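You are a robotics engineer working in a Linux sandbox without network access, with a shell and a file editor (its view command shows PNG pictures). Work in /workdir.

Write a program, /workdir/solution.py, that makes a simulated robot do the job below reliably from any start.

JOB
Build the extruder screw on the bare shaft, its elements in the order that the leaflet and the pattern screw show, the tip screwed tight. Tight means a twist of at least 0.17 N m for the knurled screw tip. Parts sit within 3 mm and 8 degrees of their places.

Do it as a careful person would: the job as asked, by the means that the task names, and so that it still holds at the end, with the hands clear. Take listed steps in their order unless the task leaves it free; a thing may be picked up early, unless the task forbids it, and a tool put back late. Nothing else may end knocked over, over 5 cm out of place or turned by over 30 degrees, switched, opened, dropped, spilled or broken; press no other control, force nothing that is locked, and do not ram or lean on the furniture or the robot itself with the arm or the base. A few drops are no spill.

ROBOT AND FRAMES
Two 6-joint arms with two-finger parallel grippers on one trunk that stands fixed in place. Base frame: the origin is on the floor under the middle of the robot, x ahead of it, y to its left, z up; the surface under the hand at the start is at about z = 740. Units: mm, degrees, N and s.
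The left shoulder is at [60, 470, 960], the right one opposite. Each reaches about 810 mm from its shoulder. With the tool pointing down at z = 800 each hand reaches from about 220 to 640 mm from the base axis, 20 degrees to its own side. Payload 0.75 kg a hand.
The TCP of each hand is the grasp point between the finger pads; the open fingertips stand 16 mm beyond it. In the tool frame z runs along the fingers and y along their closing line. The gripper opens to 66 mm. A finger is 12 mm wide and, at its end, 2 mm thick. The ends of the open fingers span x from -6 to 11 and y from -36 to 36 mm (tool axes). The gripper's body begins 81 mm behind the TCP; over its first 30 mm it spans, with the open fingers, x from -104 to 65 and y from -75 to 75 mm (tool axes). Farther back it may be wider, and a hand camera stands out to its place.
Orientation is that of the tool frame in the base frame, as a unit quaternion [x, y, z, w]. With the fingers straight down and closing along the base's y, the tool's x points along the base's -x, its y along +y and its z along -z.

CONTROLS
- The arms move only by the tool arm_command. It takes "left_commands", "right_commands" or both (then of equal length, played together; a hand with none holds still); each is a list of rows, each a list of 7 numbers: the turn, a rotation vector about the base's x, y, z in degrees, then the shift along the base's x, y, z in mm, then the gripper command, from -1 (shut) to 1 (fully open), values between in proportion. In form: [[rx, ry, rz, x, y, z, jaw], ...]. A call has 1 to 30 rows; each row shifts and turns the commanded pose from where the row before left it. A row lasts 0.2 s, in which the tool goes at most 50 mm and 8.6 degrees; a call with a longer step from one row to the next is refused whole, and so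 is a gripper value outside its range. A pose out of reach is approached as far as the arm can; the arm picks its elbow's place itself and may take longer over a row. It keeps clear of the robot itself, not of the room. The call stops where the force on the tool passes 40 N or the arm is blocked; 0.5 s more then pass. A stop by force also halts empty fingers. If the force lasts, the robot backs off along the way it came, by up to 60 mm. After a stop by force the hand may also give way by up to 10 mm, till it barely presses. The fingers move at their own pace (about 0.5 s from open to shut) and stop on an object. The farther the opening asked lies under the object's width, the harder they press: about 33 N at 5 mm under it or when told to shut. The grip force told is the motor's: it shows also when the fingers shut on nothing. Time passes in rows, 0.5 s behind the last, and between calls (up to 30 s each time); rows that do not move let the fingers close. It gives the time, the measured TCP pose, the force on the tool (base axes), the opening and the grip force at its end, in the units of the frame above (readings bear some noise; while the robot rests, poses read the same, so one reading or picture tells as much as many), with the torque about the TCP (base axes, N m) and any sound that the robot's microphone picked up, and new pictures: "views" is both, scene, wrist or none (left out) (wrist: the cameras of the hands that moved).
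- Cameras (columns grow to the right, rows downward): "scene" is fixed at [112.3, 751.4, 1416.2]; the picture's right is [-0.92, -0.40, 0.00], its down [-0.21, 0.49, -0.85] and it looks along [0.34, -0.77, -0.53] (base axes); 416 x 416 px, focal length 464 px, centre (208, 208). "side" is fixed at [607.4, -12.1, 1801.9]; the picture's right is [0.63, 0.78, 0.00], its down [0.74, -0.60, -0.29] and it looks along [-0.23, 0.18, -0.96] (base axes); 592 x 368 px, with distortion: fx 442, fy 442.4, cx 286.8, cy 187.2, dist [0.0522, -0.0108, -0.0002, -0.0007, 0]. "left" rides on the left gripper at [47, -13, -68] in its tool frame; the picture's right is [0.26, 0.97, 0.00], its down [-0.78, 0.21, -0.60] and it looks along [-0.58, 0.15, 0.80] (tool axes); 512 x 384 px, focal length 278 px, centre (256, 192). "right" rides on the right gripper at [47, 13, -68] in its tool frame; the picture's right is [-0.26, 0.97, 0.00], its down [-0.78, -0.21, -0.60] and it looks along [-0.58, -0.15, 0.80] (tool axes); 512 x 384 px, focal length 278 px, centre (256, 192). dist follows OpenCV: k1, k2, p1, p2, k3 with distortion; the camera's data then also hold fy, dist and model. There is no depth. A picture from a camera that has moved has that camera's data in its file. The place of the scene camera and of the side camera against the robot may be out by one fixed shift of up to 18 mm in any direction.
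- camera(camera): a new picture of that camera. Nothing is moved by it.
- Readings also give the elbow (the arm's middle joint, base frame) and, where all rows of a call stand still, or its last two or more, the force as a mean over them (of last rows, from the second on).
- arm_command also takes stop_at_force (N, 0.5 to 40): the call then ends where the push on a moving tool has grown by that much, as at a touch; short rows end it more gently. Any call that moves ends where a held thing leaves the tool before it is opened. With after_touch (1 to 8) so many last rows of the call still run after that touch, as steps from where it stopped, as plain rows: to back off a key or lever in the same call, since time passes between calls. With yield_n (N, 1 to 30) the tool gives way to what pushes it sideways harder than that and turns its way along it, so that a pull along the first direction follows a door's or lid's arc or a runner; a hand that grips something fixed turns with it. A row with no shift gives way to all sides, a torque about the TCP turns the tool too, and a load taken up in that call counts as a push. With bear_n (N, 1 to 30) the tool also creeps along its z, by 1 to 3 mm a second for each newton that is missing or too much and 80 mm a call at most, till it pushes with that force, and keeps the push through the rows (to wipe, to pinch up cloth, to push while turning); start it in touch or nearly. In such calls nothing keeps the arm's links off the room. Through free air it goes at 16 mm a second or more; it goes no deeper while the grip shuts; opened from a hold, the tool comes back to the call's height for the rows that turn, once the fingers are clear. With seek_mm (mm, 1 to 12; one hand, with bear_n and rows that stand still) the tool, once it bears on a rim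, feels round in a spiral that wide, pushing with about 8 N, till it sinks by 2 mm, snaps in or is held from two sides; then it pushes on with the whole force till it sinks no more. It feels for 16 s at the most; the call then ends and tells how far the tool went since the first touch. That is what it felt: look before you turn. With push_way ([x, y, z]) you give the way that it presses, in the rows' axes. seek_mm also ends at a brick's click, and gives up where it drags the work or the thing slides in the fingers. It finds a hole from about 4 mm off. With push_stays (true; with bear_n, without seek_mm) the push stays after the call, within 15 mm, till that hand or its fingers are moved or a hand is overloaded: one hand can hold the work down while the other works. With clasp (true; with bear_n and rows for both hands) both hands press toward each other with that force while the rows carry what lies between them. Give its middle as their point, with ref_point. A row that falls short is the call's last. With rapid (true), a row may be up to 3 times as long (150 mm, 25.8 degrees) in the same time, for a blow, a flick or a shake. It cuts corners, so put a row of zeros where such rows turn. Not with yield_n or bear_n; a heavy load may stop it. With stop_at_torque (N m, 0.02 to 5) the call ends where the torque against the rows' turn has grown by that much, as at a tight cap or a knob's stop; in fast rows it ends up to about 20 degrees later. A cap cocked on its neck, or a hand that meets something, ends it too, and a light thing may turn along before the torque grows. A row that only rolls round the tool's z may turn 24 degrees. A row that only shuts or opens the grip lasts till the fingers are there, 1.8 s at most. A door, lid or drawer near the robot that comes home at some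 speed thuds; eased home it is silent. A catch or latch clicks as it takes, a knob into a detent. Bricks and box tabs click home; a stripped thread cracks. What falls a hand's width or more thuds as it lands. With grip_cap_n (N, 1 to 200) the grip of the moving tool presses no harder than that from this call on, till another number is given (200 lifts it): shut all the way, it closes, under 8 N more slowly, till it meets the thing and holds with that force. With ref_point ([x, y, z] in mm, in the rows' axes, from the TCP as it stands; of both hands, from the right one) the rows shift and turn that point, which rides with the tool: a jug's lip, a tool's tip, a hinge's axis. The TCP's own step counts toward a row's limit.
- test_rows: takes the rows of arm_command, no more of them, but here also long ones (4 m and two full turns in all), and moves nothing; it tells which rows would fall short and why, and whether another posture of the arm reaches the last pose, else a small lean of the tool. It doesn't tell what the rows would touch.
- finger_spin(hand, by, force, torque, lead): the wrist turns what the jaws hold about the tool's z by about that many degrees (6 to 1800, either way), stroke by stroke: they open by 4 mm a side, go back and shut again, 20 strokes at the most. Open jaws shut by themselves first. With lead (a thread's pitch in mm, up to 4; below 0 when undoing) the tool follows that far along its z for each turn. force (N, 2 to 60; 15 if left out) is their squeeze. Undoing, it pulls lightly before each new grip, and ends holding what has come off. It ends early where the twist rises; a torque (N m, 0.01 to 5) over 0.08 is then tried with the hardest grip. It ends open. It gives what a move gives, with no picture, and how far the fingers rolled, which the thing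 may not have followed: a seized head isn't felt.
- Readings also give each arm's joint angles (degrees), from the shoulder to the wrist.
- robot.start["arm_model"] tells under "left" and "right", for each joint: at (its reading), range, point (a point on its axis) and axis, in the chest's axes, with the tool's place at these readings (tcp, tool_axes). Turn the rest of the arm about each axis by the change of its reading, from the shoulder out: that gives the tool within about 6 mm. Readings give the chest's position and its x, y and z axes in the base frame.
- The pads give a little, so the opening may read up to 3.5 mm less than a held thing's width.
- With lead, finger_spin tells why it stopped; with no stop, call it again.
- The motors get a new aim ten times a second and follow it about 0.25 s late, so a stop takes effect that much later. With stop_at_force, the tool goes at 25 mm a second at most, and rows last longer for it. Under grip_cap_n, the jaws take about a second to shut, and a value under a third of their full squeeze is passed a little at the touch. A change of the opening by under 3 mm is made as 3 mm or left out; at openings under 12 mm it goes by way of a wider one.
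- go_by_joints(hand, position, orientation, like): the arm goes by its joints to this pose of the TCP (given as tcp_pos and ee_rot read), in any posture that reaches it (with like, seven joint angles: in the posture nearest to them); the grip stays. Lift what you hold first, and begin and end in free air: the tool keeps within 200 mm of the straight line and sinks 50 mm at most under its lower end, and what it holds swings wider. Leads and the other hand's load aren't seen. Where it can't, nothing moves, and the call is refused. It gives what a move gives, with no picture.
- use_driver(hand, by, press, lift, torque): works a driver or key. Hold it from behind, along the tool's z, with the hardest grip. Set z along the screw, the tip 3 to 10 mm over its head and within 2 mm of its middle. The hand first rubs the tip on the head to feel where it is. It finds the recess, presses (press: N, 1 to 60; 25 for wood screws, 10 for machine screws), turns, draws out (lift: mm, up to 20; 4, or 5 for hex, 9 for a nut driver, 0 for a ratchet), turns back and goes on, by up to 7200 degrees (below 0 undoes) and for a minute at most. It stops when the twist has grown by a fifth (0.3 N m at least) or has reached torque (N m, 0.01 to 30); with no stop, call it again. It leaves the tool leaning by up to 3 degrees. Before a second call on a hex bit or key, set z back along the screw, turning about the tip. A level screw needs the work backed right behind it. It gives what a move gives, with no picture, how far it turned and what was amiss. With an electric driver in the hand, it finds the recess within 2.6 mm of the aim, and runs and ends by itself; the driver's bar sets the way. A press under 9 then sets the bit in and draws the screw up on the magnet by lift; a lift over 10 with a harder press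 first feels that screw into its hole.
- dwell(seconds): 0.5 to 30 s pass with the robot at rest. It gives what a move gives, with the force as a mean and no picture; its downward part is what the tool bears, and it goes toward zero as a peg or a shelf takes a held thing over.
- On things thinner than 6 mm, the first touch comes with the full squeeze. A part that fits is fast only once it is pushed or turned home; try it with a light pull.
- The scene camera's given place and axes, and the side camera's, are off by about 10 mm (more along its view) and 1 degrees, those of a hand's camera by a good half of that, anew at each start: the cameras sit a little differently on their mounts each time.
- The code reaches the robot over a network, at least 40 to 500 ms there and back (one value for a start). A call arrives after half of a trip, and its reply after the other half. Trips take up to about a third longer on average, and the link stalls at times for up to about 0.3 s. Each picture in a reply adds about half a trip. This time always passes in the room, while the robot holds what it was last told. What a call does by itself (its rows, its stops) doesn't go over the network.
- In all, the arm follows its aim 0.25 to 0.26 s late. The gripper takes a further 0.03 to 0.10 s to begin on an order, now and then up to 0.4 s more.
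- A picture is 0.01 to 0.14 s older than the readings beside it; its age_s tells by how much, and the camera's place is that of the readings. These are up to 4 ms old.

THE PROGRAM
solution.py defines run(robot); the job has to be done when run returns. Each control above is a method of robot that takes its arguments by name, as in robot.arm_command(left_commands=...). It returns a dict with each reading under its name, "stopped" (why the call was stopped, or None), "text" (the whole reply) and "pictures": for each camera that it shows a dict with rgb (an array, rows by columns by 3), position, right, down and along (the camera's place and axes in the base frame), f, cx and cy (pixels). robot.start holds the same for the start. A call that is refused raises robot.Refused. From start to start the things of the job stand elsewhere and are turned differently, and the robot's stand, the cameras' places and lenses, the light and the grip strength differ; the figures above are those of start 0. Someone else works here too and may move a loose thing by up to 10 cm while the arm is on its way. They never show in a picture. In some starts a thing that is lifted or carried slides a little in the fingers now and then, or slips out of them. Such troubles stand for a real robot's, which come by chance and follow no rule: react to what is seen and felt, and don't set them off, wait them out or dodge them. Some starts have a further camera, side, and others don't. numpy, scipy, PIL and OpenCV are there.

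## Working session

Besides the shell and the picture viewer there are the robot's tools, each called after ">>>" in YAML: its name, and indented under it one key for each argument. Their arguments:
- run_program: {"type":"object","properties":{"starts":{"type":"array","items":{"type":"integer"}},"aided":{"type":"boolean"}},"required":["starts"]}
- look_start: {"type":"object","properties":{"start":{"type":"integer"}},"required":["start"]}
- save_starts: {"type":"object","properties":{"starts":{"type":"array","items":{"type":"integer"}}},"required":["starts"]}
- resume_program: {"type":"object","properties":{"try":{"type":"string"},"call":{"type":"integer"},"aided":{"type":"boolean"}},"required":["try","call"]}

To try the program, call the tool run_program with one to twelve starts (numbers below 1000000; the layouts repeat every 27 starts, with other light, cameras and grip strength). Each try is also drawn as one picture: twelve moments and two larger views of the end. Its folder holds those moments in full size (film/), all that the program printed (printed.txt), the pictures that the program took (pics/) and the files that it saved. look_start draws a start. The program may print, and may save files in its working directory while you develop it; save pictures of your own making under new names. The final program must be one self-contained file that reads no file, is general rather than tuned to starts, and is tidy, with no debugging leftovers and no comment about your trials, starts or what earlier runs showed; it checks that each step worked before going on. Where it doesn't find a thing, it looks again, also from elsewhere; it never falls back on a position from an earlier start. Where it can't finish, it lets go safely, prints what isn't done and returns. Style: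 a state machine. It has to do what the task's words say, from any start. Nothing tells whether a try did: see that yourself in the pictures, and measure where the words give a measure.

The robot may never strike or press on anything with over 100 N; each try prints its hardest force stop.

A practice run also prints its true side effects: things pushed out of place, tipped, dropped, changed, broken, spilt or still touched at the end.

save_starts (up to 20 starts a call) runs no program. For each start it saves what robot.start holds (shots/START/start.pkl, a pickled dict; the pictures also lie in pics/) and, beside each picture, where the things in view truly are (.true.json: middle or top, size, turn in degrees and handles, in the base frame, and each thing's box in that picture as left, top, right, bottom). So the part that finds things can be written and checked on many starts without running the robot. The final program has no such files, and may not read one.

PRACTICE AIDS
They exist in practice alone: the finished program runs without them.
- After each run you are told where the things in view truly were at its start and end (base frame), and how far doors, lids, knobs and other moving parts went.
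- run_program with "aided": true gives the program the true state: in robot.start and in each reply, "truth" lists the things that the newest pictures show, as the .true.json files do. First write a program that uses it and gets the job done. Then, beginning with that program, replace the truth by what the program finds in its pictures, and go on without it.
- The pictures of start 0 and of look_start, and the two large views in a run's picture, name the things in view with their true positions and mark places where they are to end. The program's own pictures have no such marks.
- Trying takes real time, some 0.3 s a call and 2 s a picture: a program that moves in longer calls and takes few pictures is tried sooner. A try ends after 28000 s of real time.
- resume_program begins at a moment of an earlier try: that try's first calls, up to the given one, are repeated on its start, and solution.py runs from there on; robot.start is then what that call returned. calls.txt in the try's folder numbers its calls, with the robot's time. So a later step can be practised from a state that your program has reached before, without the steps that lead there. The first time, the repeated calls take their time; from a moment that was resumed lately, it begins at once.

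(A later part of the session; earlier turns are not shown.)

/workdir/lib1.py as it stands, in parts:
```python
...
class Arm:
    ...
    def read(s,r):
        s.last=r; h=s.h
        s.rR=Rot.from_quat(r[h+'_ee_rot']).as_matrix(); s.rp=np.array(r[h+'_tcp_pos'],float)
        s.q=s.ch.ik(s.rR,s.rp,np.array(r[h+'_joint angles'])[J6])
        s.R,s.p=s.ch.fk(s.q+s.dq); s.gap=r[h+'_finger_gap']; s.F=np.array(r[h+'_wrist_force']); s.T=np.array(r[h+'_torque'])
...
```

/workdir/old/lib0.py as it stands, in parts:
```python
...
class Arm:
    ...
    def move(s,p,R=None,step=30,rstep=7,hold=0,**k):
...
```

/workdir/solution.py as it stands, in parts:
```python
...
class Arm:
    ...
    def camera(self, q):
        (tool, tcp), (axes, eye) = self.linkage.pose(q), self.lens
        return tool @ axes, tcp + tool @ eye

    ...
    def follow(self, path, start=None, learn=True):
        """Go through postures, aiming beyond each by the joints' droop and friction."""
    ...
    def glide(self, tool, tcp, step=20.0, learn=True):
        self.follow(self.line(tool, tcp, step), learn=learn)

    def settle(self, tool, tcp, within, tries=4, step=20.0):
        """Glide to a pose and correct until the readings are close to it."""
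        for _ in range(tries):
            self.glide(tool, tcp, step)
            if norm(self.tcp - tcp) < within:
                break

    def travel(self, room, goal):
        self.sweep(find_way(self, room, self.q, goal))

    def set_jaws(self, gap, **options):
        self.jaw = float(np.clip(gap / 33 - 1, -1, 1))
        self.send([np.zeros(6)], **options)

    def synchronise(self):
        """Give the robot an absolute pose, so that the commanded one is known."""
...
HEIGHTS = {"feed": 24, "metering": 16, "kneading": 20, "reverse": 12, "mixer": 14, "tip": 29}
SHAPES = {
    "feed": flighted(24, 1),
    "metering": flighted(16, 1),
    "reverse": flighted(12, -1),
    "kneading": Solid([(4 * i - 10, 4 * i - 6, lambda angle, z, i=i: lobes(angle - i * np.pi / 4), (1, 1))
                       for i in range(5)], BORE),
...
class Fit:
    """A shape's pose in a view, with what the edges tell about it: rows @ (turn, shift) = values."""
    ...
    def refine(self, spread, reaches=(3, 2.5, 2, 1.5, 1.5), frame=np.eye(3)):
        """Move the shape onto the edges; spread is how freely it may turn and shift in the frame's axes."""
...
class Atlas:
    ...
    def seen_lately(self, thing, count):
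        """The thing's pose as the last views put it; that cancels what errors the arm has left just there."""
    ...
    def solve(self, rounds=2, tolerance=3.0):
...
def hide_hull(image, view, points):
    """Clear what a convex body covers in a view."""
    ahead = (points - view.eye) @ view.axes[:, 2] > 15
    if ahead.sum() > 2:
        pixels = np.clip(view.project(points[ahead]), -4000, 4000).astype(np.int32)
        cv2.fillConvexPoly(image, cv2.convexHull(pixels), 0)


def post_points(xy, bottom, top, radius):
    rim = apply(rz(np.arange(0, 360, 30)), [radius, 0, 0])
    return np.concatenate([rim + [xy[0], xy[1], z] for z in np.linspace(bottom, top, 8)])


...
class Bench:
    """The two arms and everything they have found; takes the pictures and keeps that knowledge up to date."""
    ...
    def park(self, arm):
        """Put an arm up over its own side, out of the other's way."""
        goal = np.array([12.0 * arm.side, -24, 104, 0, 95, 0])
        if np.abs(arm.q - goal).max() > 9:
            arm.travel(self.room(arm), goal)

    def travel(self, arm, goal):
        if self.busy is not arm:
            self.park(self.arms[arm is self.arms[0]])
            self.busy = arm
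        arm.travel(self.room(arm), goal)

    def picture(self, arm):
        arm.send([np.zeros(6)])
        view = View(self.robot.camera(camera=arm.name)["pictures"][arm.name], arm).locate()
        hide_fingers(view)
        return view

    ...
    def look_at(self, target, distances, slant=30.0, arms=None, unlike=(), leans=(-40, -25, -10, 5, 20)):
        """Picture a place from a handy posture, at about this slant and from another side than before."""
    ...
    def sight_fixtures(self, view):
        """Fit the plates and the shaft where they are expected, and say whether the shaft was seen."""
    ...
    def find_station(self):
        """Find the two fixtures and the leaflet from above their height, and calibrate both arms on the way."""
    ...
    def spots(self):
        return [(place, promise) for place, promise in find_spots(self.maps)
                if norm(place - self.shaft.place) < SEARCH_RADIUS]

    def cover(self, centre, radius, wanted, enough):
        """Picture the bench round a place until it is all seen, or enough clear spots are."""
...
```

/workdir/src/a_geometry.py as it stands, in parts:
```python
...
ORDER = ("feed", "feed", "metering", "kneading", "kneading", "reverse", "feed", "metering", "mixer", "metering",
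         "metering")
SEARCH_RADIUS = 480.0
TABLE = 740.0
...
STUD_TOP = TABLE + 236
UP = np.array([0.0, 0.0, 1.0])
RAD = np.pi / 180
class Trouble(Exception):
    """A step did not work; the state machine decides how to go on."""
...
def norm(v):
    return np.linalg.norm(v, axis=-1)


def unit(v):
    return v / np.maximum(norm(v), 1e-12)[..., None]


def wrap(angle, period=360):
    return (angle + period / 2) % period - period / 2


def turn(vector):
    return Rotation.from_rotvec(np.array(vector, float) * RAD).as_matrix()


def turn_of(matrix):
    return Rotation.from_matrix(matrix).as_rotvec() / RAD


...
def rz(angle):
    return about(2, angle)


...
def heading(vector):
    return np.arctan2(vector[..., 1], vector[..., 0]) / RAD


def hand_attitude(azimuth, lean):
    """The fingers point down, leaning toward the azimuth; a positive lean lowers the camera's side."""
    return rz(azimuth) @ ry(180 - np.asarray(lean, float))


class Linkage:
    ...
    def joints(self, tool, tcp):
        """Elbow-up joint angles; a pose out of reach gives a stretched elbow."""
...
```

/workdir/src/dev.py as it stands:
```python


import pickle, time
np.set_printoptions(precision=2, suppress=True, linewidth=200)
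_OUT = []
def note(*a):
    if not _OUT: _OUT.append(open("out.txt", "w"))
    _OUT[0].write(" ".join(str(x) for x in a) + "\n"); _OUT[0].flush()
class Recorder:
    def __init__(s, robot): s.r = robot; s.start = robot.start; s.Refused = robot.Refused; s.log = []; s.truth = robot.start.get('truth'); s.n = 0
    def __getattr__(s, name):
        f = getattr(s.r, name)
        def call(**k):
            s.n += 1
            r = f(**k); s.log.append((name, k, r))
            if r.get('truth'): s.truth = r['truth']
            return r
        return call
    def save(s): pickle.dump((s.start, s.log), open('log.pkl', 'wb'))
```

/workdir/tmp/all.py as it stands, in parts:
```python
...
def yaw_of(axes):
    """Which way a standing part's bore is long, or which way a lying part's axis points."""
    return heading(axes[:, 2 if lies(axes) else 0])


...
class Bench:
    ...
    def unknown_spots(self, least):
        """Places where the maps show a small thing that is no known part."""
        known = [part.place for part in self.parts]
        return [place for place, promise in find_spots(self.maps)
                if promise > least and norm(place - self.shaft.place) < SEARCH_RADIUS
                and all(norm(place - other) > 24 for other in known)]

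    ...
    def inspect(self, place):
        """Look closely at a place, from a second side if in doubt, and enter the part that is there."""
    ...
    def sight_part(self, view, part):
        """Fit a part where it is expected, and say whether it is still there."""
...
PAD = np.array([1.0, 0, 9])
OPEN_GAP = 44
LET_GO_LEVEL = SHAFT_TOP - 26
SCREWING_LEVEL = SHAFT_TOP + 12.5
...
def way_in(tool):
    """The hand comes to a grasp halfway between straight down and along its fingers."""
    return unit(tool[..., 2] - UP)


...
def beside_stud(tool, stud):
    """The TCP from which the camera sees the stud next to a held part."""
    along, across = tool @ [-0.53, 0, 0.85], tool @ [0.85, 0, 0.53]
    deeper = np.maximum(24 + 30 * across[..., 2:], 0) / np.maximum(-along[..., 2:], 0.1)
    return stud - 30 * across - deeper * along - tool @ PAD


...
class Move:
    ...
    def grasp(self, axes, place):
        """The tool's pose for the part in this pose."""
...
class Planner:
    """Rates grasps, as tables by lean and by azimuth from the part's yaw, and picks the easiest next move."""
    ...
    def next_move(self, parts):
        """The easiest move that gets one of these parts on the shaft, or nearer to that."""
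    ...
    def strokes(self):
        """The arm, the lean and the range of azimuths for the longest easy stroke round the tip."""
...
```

```bash
cd /workdir && cat > src/n_hand.py <<'E'


# ---------------------------------------------------------------- a part in the fingers

class Grip:
    """A part that an arm holds, with its pose in the tool frame."""

    def __init__(self, arm, kind, axes, place):
        self.arm, self.kind = arm, kind
        self.keep(axes, place)

    def keep(self, axes, place):
        """Take a pose in the base frame, less what the flat pads don't allow."""
        tool, tcp = self.arm.pose
        axes, place = tool.T @ axes, (place - tcp) @ tool
        self.axes = straightened(axes, axes[:, 2] * [1, 0, 1])
        self.place = self.arm.load = place * [1, 0, 1]

    @property
    def pose(self):
        tool, tcp = self.arm.pose
        return tool @ self.axes, tcp + tool @ self.place

    @property
    def foot(self):
        """The middle of the part's underside."""
        axes, place = self.pose
        return place - HEIGHTS[self.kind] / 2 * axes[:, 2]

    @property
    def holds(self):
        return self.arm.jaw < 0 and 19 < self.arm.gap < 28

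    def tool_for(self, axes, foot):
        """The tool's pose that gives the part this attitude and underside."""
        tool = axes @ self.axes.T
        return tool, foot + HEIGHTS[self.kind] / 2 * axes[:, 2] - tool @ self.place

    def depth(self, tool):
        """How far the part reaches below the TCP when the tool has this attitude."""
        rise = abs((tool @ self.axes)[2, 2])
        return HEIGHTS[self.kind] / 2 * rise + 12.3 * np.sqrt(max(1 - rise ** 2, 0)) - (tool @ self.place)[2]

    def measure(self, view):
        """Find the part between the fingers, also where it has slid to, and hide it from other fits."""
        (axes, place), closing, shape = self.pose, self.arm.pose[0][:, 1], SHAPES[self.kind]
        frame = np.array([np.cross(closing, axes[:, 2]), closing, axes[:, 2]]).T
        spread = [0.5, 1.5, 4, 1.0, 0.4, 1.0]
        fit = Fit(view, shape, axes, place).refine(spread, frame=frame)
        slid = sorted((Fit(view, shape, turn(frame @ [0, tilt, spin]) @ axes, place).search(7, level=False)
                       for tilt in range(-24, 25, 8) for spin in ((0,) if self.kind == "tip" else (-12, 0, 12))),
                      key=lambda other: -other.score)
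        for other in slid[:5]:
            other.place -= closing * ((other.place - place) @ closing)
            other.refine([0.5, 4, 5, 3, 0.4, 3], (4, 3, 2.5, 2, 1.5, 1.5), frame)
        best = max(slid[:5], key=lambda other: other.score)
        note("grip", self.kind, round(fit.score, 2), round(best.score, 2), round(fit.seen, 2), (fit.place - place) @ frame, turn_of(fit.axes @ axes.T) @ frame, (best.place - place) @ frame, turn_of(best.axes @ axes.T) @ frame)
        if best.score > fit.score + 0.06:
            fit = best
        if fit.score > 0.25:
            self.keep(fit.axes, fit.place)
        axes, place = self.pose
        half = HEIGHTS[self.kind] / 2 + 0.5
        hide_hull(view.open, view, post_points((0, 0), -half, half, 14) @ axes.T + place)
        view.maps = None
        return fit.score > 0.25
E
cat >> src/a_geometry.py <<'E'
E
python - <<'E'
s=open('src/a_geometry.py').read()
s=s.replace('''def hand_attitude(''','''def straightened(axes, direction):
    """The axes, turned as little as may be to have their z along a direction."""
    normal = np.cross(axes[:, 2], unit(direction))
    return turn(unit(normal) * np.arctan2(norm(normal), axes[:, 2] @ unit(direction)) / RAD) @ axes


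def hand_attitude(''')
open('src/a_geometry.py','w').write(s)
E
cat > src/z_job.py <<'E'


# ---------------------------------------------------------------- the job

class Job:
    """The state machine: each state is a method that does one step, checks it and returns the next state."""

    def __init__(self, robot):
        self.robot = robot
        self.bench = Bench(robot)
        self.order = ORDER + ("tip",)
        self.planner = self.move = self.grip = None
        self.searches = self.troubles = 0

    def run(self):
        state = self.survey
        while state is not None:
            note("STATE", state.__name__, self.robot.n, round(time.process_time()))
            try:
                state = state()
            except (Trouble, self.robot.Refused) as trouble:
                note("TROUBLE", trouble)
                return

    @property
    def wanted(self):
        return self.order[len(self.bench.stack)]

    def missing(self):
        kinds = list(self.order[len(self.bench.stack):])
        for part in self.bench.parts:
            if part.kind in kinds:
                kinds.remove(part.kind)
        return kinds

    def survey(self):
        bench = self.bench
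        for arm in bench.arms:
            arm.synchronise()
        bench.find_station()
        note("station", bench.shaft.place, yaw_of(bench.shaft.axes), bench.pattern.place, bench.leaflet.place, yaw_of(bench.leaflet.axes))
        bench.cover(bench.shaft.place, SEARCH_RADIUS, 2, len(self.order))
        bench.spots = bench.unknown_spots(0.3)
        return self.gather

    def gather(self):
        """Inspect the spots on the bench until all parts that are still needed are known."""
        bench = self.bench
        while bench.spots and self.missing():
            here = (bench.busy or bench.arms[0]).tcp
            bench.spots.sort(key=lambda place: -norm(place - here))
            bench.inspect(bench.spots[-1])
            bench.spots.pop()
        return self.search if self.missing() else self.plan

    def search(self):
        """Picture the bench afresh for parts that are missing."""
        bench = self.bench
        self.searches += 1
        if self.searches > 4:
            raise Trouble("can't find: " + ", ".join(self.missing()))
        bench.maps = []
        bench.cover(bench.shaft.place, SEARCH_RADIUS, 2, len(self.missing()))
        bench.spots = bench.unknown_spots(0.2)
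        return self.gather

    def plan(self):
        self.searches = 0
        self.planner = Planner(self.bench)
        self.move = move = self.planner.next_move([part for part in self.bench.parts if part.kind == self.wanted])
        note("move", move.arm.name, move.part.kind, move.part.place, move.lean, move.azimuth, round(move.cost, 1), move.place)
        return self.pick

    def pick(self):
        """Close in on the part by two pictures, grip it, lift it and measure it in the fingers."""
        bench, arm, part = self.bench, self.move.arm, self.move.part
        arm.set_jaws(OPEN_GAP)
        tool, tcp = self.move.grasp(part.axes, part.place)
        hover = tcp - 55 * way_in(tool)
        bench.travel(arm, arm.linkage.joints(tool, hover))
        for count, short in ((1, 55), (2, 16)):
            arm.settle(tool, tcp - short * way_in(tool), 2.5, 2)
            if not bench.sight_part(bench.picture(arm), part):
                arm.glide(tool, hover)
                bench.parts.remove(part)
                bench.spots = [part.place]
                return self.gather
            axes, place = bench.atlas.seen_lately(part, count)
            tool, tcp = self.move.grasp(axes, place)
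        arm.settle(tool, tcp, 1.0, 3, step=6)
        note("at grasp", arm.tcp - tcp, place - part.place)
        arm.set_jaws(0)
        bench.parts.remove(part)
        self.grip = Grip(arm, part.kind, axes, place)
        arm.glide(tool, tcp + 40 * UP, step=8, learn=False)
        if not self.grip.holds:
            raise Trouble(f"the {part.kind} is not in the fingers")
        self.grip.measure(bench.picture(arm))
        return self.thread if self.move.place is None else self.set_down

    def set_down(self):
        bench, grip, arm = self.bench, self.grip, self.grip.arm
        tool, place = self.move.attitude, self.move.place

        def resting():
            return np.r_[(place - tool @ grip.place)[:2], TABLE - 0.5 + grip.depth(tool)]

        bench.travel(arm, arm.linkage.joints(tool, resting() + 40 * UP))
        grip.measure(bench.picture(arm))
        if not grip.holds:
            raise Trouble(f"the {grip.kind} has left the fingers")
        arm.settle(tool, resting() + 6 * UP, 1.5, 2, step=10)
        arm.glide(tool, resting(), step=2, learn=False)
        self.let_go(55)
        bench.spots = [np.r_[place[:2], TABLE + 10]]
        return self.gather

    def let_go(self, back):
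        arm = self.grip.arm
        arm.set_jaws(OPEN_GAP)
        arm.load = self.grip = None
        tool, tcp = arm.pose
        arm.glide(tool, tcp - back * way_in(tool), step=12)

    def upright(self, shaft_axes):
        """The held part's attitude for going on the shaft, near to the planned one."""
        axes = straightened(self.move.attitude @ self.grip.axes, UP)
        if self.grip.kind == "tip":
            return axes
        return rz(wrap(heading(shaft_axes[:, 1]) - yaw_of(axes), 180)) @ axes

    def sight_stud(self):
        """Picture the held part and the stud together, from two places."""
        bench, grip, arm = self.bench, self.grip, self.grip.arm
        tool = grip.tool_for(self.upright(bench.shaft.axes), bench.stud)[0]
        tcp = beside_stud(tool, bench.stud)
        bench.travel(arm, arm.linkage.joints(tool, tcp + 10 * UP))
        for aside in (-12, 12):
            arm.settle(tool, tcp + aside * tool[:, 1], 3, 2)
            view = bench.picture(arm)
            if not grip.holds:
                raise Trouble(f"the {grip.kind} has left the fingers")
            grip.measure(view)
            note("stud", bench.sight_fixtures(view))
        bench.atlas.solve(1)
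        axes, place = bench.atlas.seen_lately(bench.shaft, 2)
        note("shaft", bench.shaft.place, place - bench.shaft.place)
        return self.upright(axes), place + (STUD_TOP - bench.shaft.place[2]) * UP

    def lower(self, axes, foot):
        """Lower the held part's underside to a point and say whether it got there."""
        self.grip.arm.glide(*self.grip.tool_for(axes, foot), step=3, learn=False)
        note("lower", foot, self.grip.foot - foot, self.grip.arm.reply[self.grip.arm.name + "_wrist_force"])
        return self.grip.foot[2] - foot[2]

    def over_stud(self, axes, stud):
        """Get the bore over the stud: where it lands on the stud's top, lift it and try beside."""
        grip, arm = self.grip, self.grip.arm
        sight = heading(grip.foot - arm.camera(arm.q)[1])
        for far, way in ((0, 0), (2.5, 0), (2.5, 180), (2.5, 90), (2.5, 270), (4, 45), (4, 225), (4, 135), (4, 315)):
            aim = stud + rz(sight + way) @ [far, 0, 0]
            arm.settle(*grip.tool_for(axes, aim + 5 * UP), 0.7, 4, step=10)
            note("hover", grip.foot - aim)
            if self.lower(axes, aim - 7 * UP) < 4.5:
                return aim
            arm.glide(*grip.tool_for(axes, aim + 5 * UP), step=6, learn=False)
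        raise Trouble(f"the {grip.kind} doesn't go over the stud")

    def onto_flats(self, axes, aim):
        """Slide the element down the shaft; where it is held up, ease it and turn it a little."""
        end = max(LET_GO_LEVEL, self.bench.stack_top + 1)
        spins = [7, -7, 14, -14, 0]
        spin, level = 0, aim[2] - 7
        while level > end:
            level = max(level - 5, end)
            if self.lower(rz(spin) @ axes, np.r_[aim[:2], level]) > 3.5:
                if not spins:
                    raise Trouble(f"the {self.grip.kind} doesn't go on the shaft's flats")
                aim, spin = self.grip.foot, spins.pop(0)
                level = aim[2] + 2
                self.lower(rz(spin) @ axes, np.r_[aim[:2], level])

    def thread(self):
        axes, stud = self.sight_stud()
        aim = self.over_stud(axes, stud)
        if self.grip.kind != "tip":
            self.onto_flats(axes, aim)
        self.let_go(max(STUD_TOP + 12 - self.grip.foot[2], 40))
        return self.check

    def check(self):
        """See that the part has come to rest on the stack."""
        bench, kind, sights = self.bench, self.wanted, []
        place = np.r_[bench.stud[:2], bench.stack_top + HEIGHTS[kind] / 2 + 5.5 * (kind == "tip")]
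        for _ in range(3):
            view = bench.look_at(place, (170, 220, 280), 55, unlike=sights, leans=(5, 20, 35, 50))
            sights.append(unit(place - view.eye))
            fit = Fit(view, SHAPES[kind], rz(90) @ bench.shaft.axes, place).search(2, level=False)
            fit.refine([0.5, 0.5, 3, 1, 1, 1])
            note("check", kind, round(fit.score, 2), fit.place - place)
            if fit.score > 0.25:
                bench.stack.append(kind)
                return self.tighten if kind == "tip" else self.plan
        raise Trouble("not on the stack")

    def tighten(self):
        bench = self.bench
        arm, lean, first, span = self.planner.strokes()
        note("strokes", arm.name, lean, first, span)
        arm.set_jaws(OPEN_GAP)
        pad = np.r_[bench.stud[:2], SCREWING_LEVEL]

        def pose(azimuth, back=0):
            tool = hand_attitude(azimuth, lean)
            return tool, pad - tool @ PAD - back * way_in(tool)

        def arc(start, end):
            return arm.linkage.joints(*pose(np.linspace(start, end, int(abs(end - start) / 6) + 2)[1:]))

        bench.travel(arm, arm.linkage.joints(*pose(first, 40)))
        history = []
        for stroke in range(40):
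            arm.settle(*pose(first), 0.8, 3, step=10)
            if stroke % 4 == 0:
                bench.picture(arm)
            arm.set_jaws(0)
            twists, gap = [], arm.gap
            for step in range(span // 10):
                arm.follow(arc(first - 10 * step, first - 10 * step - 10), learn=False)
                twists.append(arm.twist)
                excess = arm.twist - (np.median(history, axis=0)[step] if history else 0.1)
                if excess > 0.25:
                    break
            note("stroke", stroke, gap, arm.gap, np.array(twists), round(excess, 2), arm.tcp - pose(first - 10 * step - 10)[1])
            arm.set_jaws(OPEN_GAP)
            if excess > 0.15:
                break
            history.append(twists)
            arm.follow(arc(first - 10 * step - 10, first))
        tool, tcp = arm.pose
        arm.glide(tool, tcp - 40 * way_in(tool))
        bench.park(arm)


def run(robot):
    Job(robot).run()
E
cat > tmp/job.py <<'E'
exec(open('/workdir/src/z_job.py').read()) if False else None
def run(robot):
    robot = Recorder(robot)
    try: Job(robot).run()
    finally: robot.save()
E
sed -i 1d tmp/job.py
cat > build.sh <<'E'
#!/bin/bash
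# ./build.sh tmp/x.py : dev build ; ./build.sh : final build (note() lines are dropped)
cd /workdir; if [ -n "$1" ]; then cat src/[a-z]_*.py src/dev.py $1 > solution.py; else cat src/[a-z]_*.py | grep -v '^ *note(' > solution.py; fi; python -m py_compile solution.py
E
sed -i 's/\[a-y\]_/[a-z]_/g' dev.py; sed -i 's/            note("stud", bench.sight_fixtures(view))/            seen = bench.sight_fixtures(view)\n            note("stud", seen)/' src/z_job.py; ./build.sh tmp/job.py; python -m pyflakes solution.py 2>/dev/null | head
```

```text
(no output)
```

>>> run_program:
  starts: [0]
  aided: true

```text
start 0: the program ran to its end; ended at 875 s after 608 calls; force stops 0; side effects: es tip is still touched; picture: runs/024_start0/film.png
truly, at the start (base frame, mm): feed element middle [485.0, 143.0, 752.0], turned -129.0 degrees; feed element middle [300.0, 29.0, 752.0], turned 28.0 degrees; metering element middle [443.0, 315.0, 748.0], turned -72.0 degrees; kneading block middle [337.0, 249.0, 750.0], turned 27.0 degrees; kneading block middle [227.0, 26.0, 750.0], turned 66.0 degrees; reverse element middle [366.0, -90.0, 746.0], turned 53.0 degrees; feed element middle [403.0, -23.0, 752.0], turned -144.0 degrees; metering element middle [404.0, 208.0, 748.0], turned -106.0 degrees; toothed mixer middle [258.0, 171.0, 747.0], turned 8.0 degrees; metering element middle [476.0, 37.0, 748.0], turned 91.0 degrees; metering element middle [533.0, 159.0, 748.0], turned -173.0 degrees; knurled screw tip middle [474.0, -197.0, 752.0], turned -162.0 degrees
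truly, at the end (base frame, mm): feed element middle [390.0, 100.0, 776.0], turned -90.0 degrees; feed element middle [390.0, 100.0, 800.0], turned -90.0 degrees; metering element middle [390.0, 100.0, 820.0], turned 89.0 degrees; kneading block middle [390.0, 100.0, 838.0], turned -92.0 degrees; kneading block middle [390.0, 100.0, 858.0], turned 90.0 degrees; reverse element middle [390.0, 100.0, 873.0], turned 90.0 degrees; feed element middle [390.0, 100.0, 891.0], turned -87.0 degrees; metering element middle [390.0, 100.0, 911.0], turned -90.0 degrees; toothed mixer middle [390.0, 100.0, 926.0], turned 89.0 degrees; metering element middle [390.0, 100.0, 957.0], turned 90.0 degrees; metering element middle [390.0, 100.0, 941.0], turned 89.0 degrees; knurled screw tip middle [395.0, 104.0, 995.0], turned -92.0 degrees; leaflet middle [716.0, 162.0, 873.0], turned -89.0 degrees
```

```bash
cd /workdir && wc -l src/*.py && tail -120 runs/024_start0/out.txt
```

```text
  152 src/a_geometry.py
   80 src/b_room.py
  193 src/c_arm.py
  112 src/d_view.py
   19 src/dev.py
   58 src/e_fingers.py
  206 src/f_shapes.py
   98 src/g_atlas.py
   53 src/h_station.py
  116 src/i_parts.py
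  308 src/k_bench.py
  177 src/m_plan.py
   66 src/n_hand.py
  247 src/z_job.py
 1885 total
STATE pick 386 50
sight metering 0.66 1.0 [-0.08 -0.1   0.19] [ 0.15 -0.02 -0.74]
sight metering 0.61 1.0 [-0.13 -0.16 -0.04] [-0.05 -0.12 -0.05]
at grasp [-0.59 -0.3   0.52] [-0.03 -0.03 -0.02]
grip metering 0.61 0.61 0.84 [ 0.01 -0.07  0.02] [-0.17  0.03  0.07] [-0.   -0.08  0.04] [-0.19  0.02  0.02]
STATE thread 401 51
grip metering 0.63 0.63 0.84 [-0.09 -0.11  0.11] [-0.26  0.01 -0.27] [-0.1  -0.11  0.13] [-0.26  0.02 -0.27]
stud True
grip metering 0.62 0.62 0.84 [ 0.   -0.11 -0.  ] [-0.26  0.05  0.19] [-0.   -0.11  0.01] [-0.26  0.06  0.22]
stud True
shaft [390.4  102.24 750.  ] [ 0.1  -0.16 -0.14]
hover [-0.08 -0.3   5.35]
lower [390.49 102.07 968.86] [0.85 0.35 1.91] [0.3, -0.5, 3.6]
lower [390.49 102.07 963.86] [0.42 0.35 1.65] [1.4, -2.0, 3.1]
lower [390.49 102.07 958.86] [ 0.49 -0.15  2.05] [1.3, 0.0, 3.1]
lower [390.49 102.07 953.86] [0.24 0.24 1.99] [-1.0, 0.1, 4.0]
lower [390.49 102.07 948.86] [ 0.2  -0.06  2.09] [0.6, 0.0, 3.8]
lower [390.49 102.07 943.86] [0.01 0.12 0.76] [0.4, -0.5, 3.6]
lower [390.49 102.07 940.  ] [0.07 0.06 1.58] [0.5, 1.0, 3.5]
STATE check 421 52
check metering 0.51 [ 0.37  0.02 -1.32]
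STATE plan 424 52
move left mixer [258.18 172.65 747.  ] 15 190 1.1 None
STATE pick 424 52
sight mixer 0.59 1.0 [0.62 0.49 0.82] [-0.1   0.14 -0.02]
sight mixer 0.56 1.0 [0.28 0.21 0.34] [-0.07  0.12 -0.09]
at grasp [ 0.1  -0.22 -0.32] [0.17 0.13 0.22]
grip mixer 0.35 0.54 0.79 [ 0.19 -0.05 -0.09] [ 0.15 -0.44 -4.87] [ 0.27 -0.04 -0.19] [ 0.13 -0.65 -6.48]
STATE thread 438 52
grip mixer 0.61 0.61 0.78 [-0.05 -0.1  -0.05] [ 0.07 -0.22 -0.09] [-0.05 -0.1  -0.05] [ 0.07 -0.25 -0.09]
stud True
grip mixer 0.61 0.61 0.77 [ 0.07 -0.08 -0.07] [ 0.06  0.05 -0.08] [ 0.08 -0.08 -0.08] [ 0.07  0.06 -0.08]
stud True
shaft [390.43 102.36 750.  ] [-0.11  0.16  0.16]
hover [1.39 0.3  6.9 ]
lower [390.32 102.52 969.16] [ 0.29  0.12 -0.49] [-0.1, -0.5, 4.2]
lower [390.32 102.52 964.16] [ 0.5  -0.42 -0.06] [0.6, 0.0, 3.0]
lower [390.32 102.52 959.16] [ 0.38  0.01 -1.6 ] [2.0, -0.3, 3.8]
lower [390.32 102.52 954.16] [ 0.11  0.19 -0.8 ] [0.6, 1.0, 3.3]
lower [390.32 102.52 949.16] [ 0.37  0.09 -0.23] [0.0, -1.0, 3.6]
lower [390.32 102.52 944.16] [ 0.15  0.25 -0.22] [-0.2, 0.6, 3.0]
lower [390.32 102.52 940.  ] [-0.07  0.29 -0.97] [-0.5, 2.1, 1.4]
STATE check 458 53
check mixer 0.41 [ 0.48  0.4  -0.97]
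STATE plan 461 53
move left metering [533.5  162.86 748.  ] 15 340 1.3 None
STATE pick 461 53
sight metering 0.57 1.0 [-0.2  -0.56 -0.22] [-0.12 -0.18  0.69]
sight metering 0.56 1.0 [-0.61 -0.41 -0.09] [-0.14 -0.05  0.43]
at grasp [-0.08  0.48  0.21] [-0.19 -0.26 -0.15]
grip metering 0.72 0.72 0.85 [ 1.18 -0.12 -0.03] [-0.34 -0.31  0.19] [ 1.27 -0.1  -0.1 ] [-0.29 -0.41  0.13]
STATE thread 476 54
grip metering 0.76 0.76 0.85 [ 0.07 -0.1  -0.07] [-0.22 -0.36  0.11] [ 0.07 -0.1  -0.06] [-0.2  -0.36 -0.22]
stud True
grip metering 0.76 0.77 0.85 [ 0.01 -0.09 -0.01] [-0.22 -0.   -0.05] [-0.01 -0.11  0.02] [-0.24  0.02 -0.37]
stud True
shaft [390.52 102.41 750.  ] [0.12 0.17 0.06]
hover [-0.26  0.06  4.44]
lower [390.64 102.58 969.06] [-0.31 -0.78  1.61] [0.1, -1.2, 3.3]
lower [390.64 102.58 964.06] [0.69 0.1  0.66] [2.0, -1.8, 3.4]
lower [390.64 102.58 959.06] [0.58 0.19 1.19] [1.0, -0.9, 4.1]
lower [390.64 102.58 954.06] [ 0.19 -0.42  2.2 ] [-0.5, -0.1, 4.0]
lower [390.64 102.58 949.06] [-0.01 -0.21  2.81] [1.0, -0.2, 4.0]
lower [390.64 102.58 944.06] [ 0.07 -0.11  2.42] [-0.4, -0.6, 3.9]
lower [390.64 102.58 940.  ] [ 0.06 -0.31  1.4 ] [1.8, -0.1, 4.2]
STATE check 494 54
check metering 0.56 [ 0.26  0.31 -0.9 ]
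STATE plan 497 54
move left metering [478.05  40.91 748.  ] -25 340 3.0 None
STATE pick 497 54
sight metering 0.69 1.0 [-0.91 -0.26  0.75] [ 0.03  0.01 -0.41]
sight metering 0.71 1.0 [-0.58 -0.09  0.39] [ 0.07  0.13 -0.76]
at grasp [-1.03  0.47 -1.81] [-0.42 -0.09  0.23]
grip metering 0.72 0.72 0.82 [ 0.3  -0.04 -0.1 ] [ 0.01 -0.   -0.21] [ 0.33 -0.03 -0.03] [-0.06 -0.28  0.57]
STATE thread 515 55
grip metering 0.68 0.68 0.82 [-0.01 -0.05  0.02] [ 0.04  0.13 -0.37] [-0.02 -0.05  0.01] [ 0.05  0.18 -0.44]
stud True
grip metering 0.69 0.69 0.82 [-0.03 -0.07 -0.02] [ 0.    0.31 -0.31] [-0.06 -0.06  0.1 ] [0.01 0.55 0.33]
stud True
shaft [390.54 102.46 750.  ] [0.13 0.37 0.5 ]
hover [0.48 0.28 5.18]
lower [390.66 102.83 969.5 ] [ 1.   -0.38 -1.1 ] [-2.1, 1.4, 0.6]
lower [390.66 102.83 964.5 ] [ 1.28 -0.32  0.35] [9.2, -6.5, 0.7]
lower [390.66 102.83 959.5 ] [ 1.05 -1.08  2.73] [7.7, -6.9, 1.8]
lower [390.66 102.83 954.5 ] [ 0.17 -0.57  0.54] [0.3, 1.1, 4.5]
lower [390.66 102.83 951.  ] [ 0.13 -0.32  1.57] [8.4, -5.6, 0.5]
STATE check 530 55
check metering 0.54 [ 0.04 -0.22 -0.7 ]
STATE plan 533 56
move right tip [ 474.3  -195.17  752.3 ] -35 0 5.1 None
STATE pick 533 56
sight tip 0.37 1.0 [0.08 0.08 0.26] [-0.1   0.01  0.83]
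sight tip 0.42 1.0 [-0.06 -0.11 -0.04] [-0.5  -0.16 -1.4 ]
at grasp [-1.44  0.77  0.  ] [ 0.   -0.    0.04]
grip tip 0.57 0.59 0.63 [ 0.58  0.11 -0.06] [ 0.36 -1.42  0.5 ] [0.51 0.13 0.05] [ 0.42 -2.33  1.35]
STATE thread 550 56
grip tip 0.49 0.51 0.63 [ 0.32  0.13 -0.07] [ 0.2  -0.04 -0.02] [-0.19  0.13 -0.08] [ 0.41  3.36 -1.67]
stud True
grip tip 0.5 0.54 0.63 [ 0.22  0.11 -0.01] [ 0.38 -0.04 -0.04] [-0.36  0.14 -0.01] [ 0.43  3.42 -1.82]
stud True
shaft [390.35 102.51 750.  ] [0.17 0.04 0.1 ]
hover [-0.02  0.34  2.35]
lower [390.52 102.54 969.1 ] [0.46 0.89 6.77] [2.7, 1.1, 7.5]
hover [-0.49  0.11  2.48]
lower [390.85 105.02 969.1 ] [0.01 1.77 8.1 ] [2.7, 2.4, 5.8]
hover [ 0.18 -0.14  5.01]
lower [390.2  100.06 969.1 ] [ 2.12 -0.9   8.13] [3.5, 2.6, 4.6]
hover [-1.06  0.03  3.77]
lower [388.04 102.87 969.1 ] [0.15 1.35 7.98] [1.4, -0.4, 5.9]
hover [-1.46  0.37  3.83]
lower [393.   102.22 969.1 ] [0.06 1.97 7.82] [4.2, 1.6, 10.4]
hover [ 0.89 -0.47  6.02]
lower [388.09 105.72 969.1 ] [0.7  1.91 7.73] [3.0, 2.3, 3.9]
hover [0.65 0.06 6.1 ]
lower [392.96  99.37 969.1 ] [1.37 0.8  8.19] [3.3, 3.1, 7.9]
hover [ 0.43 -0.3   4.77]
lower [387.35 100.11 969.1 ] [-0.99  1.37  8.17] [4.8, 3.3, 4.8]
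hover [-1.37 -0.24  2.48]
lower [393.7  104.98 969.1 ] [1.4  0.56 7.85] [0.2, 0.3, 3.7]
TROUBLE the tip doesn't go over the stud
```

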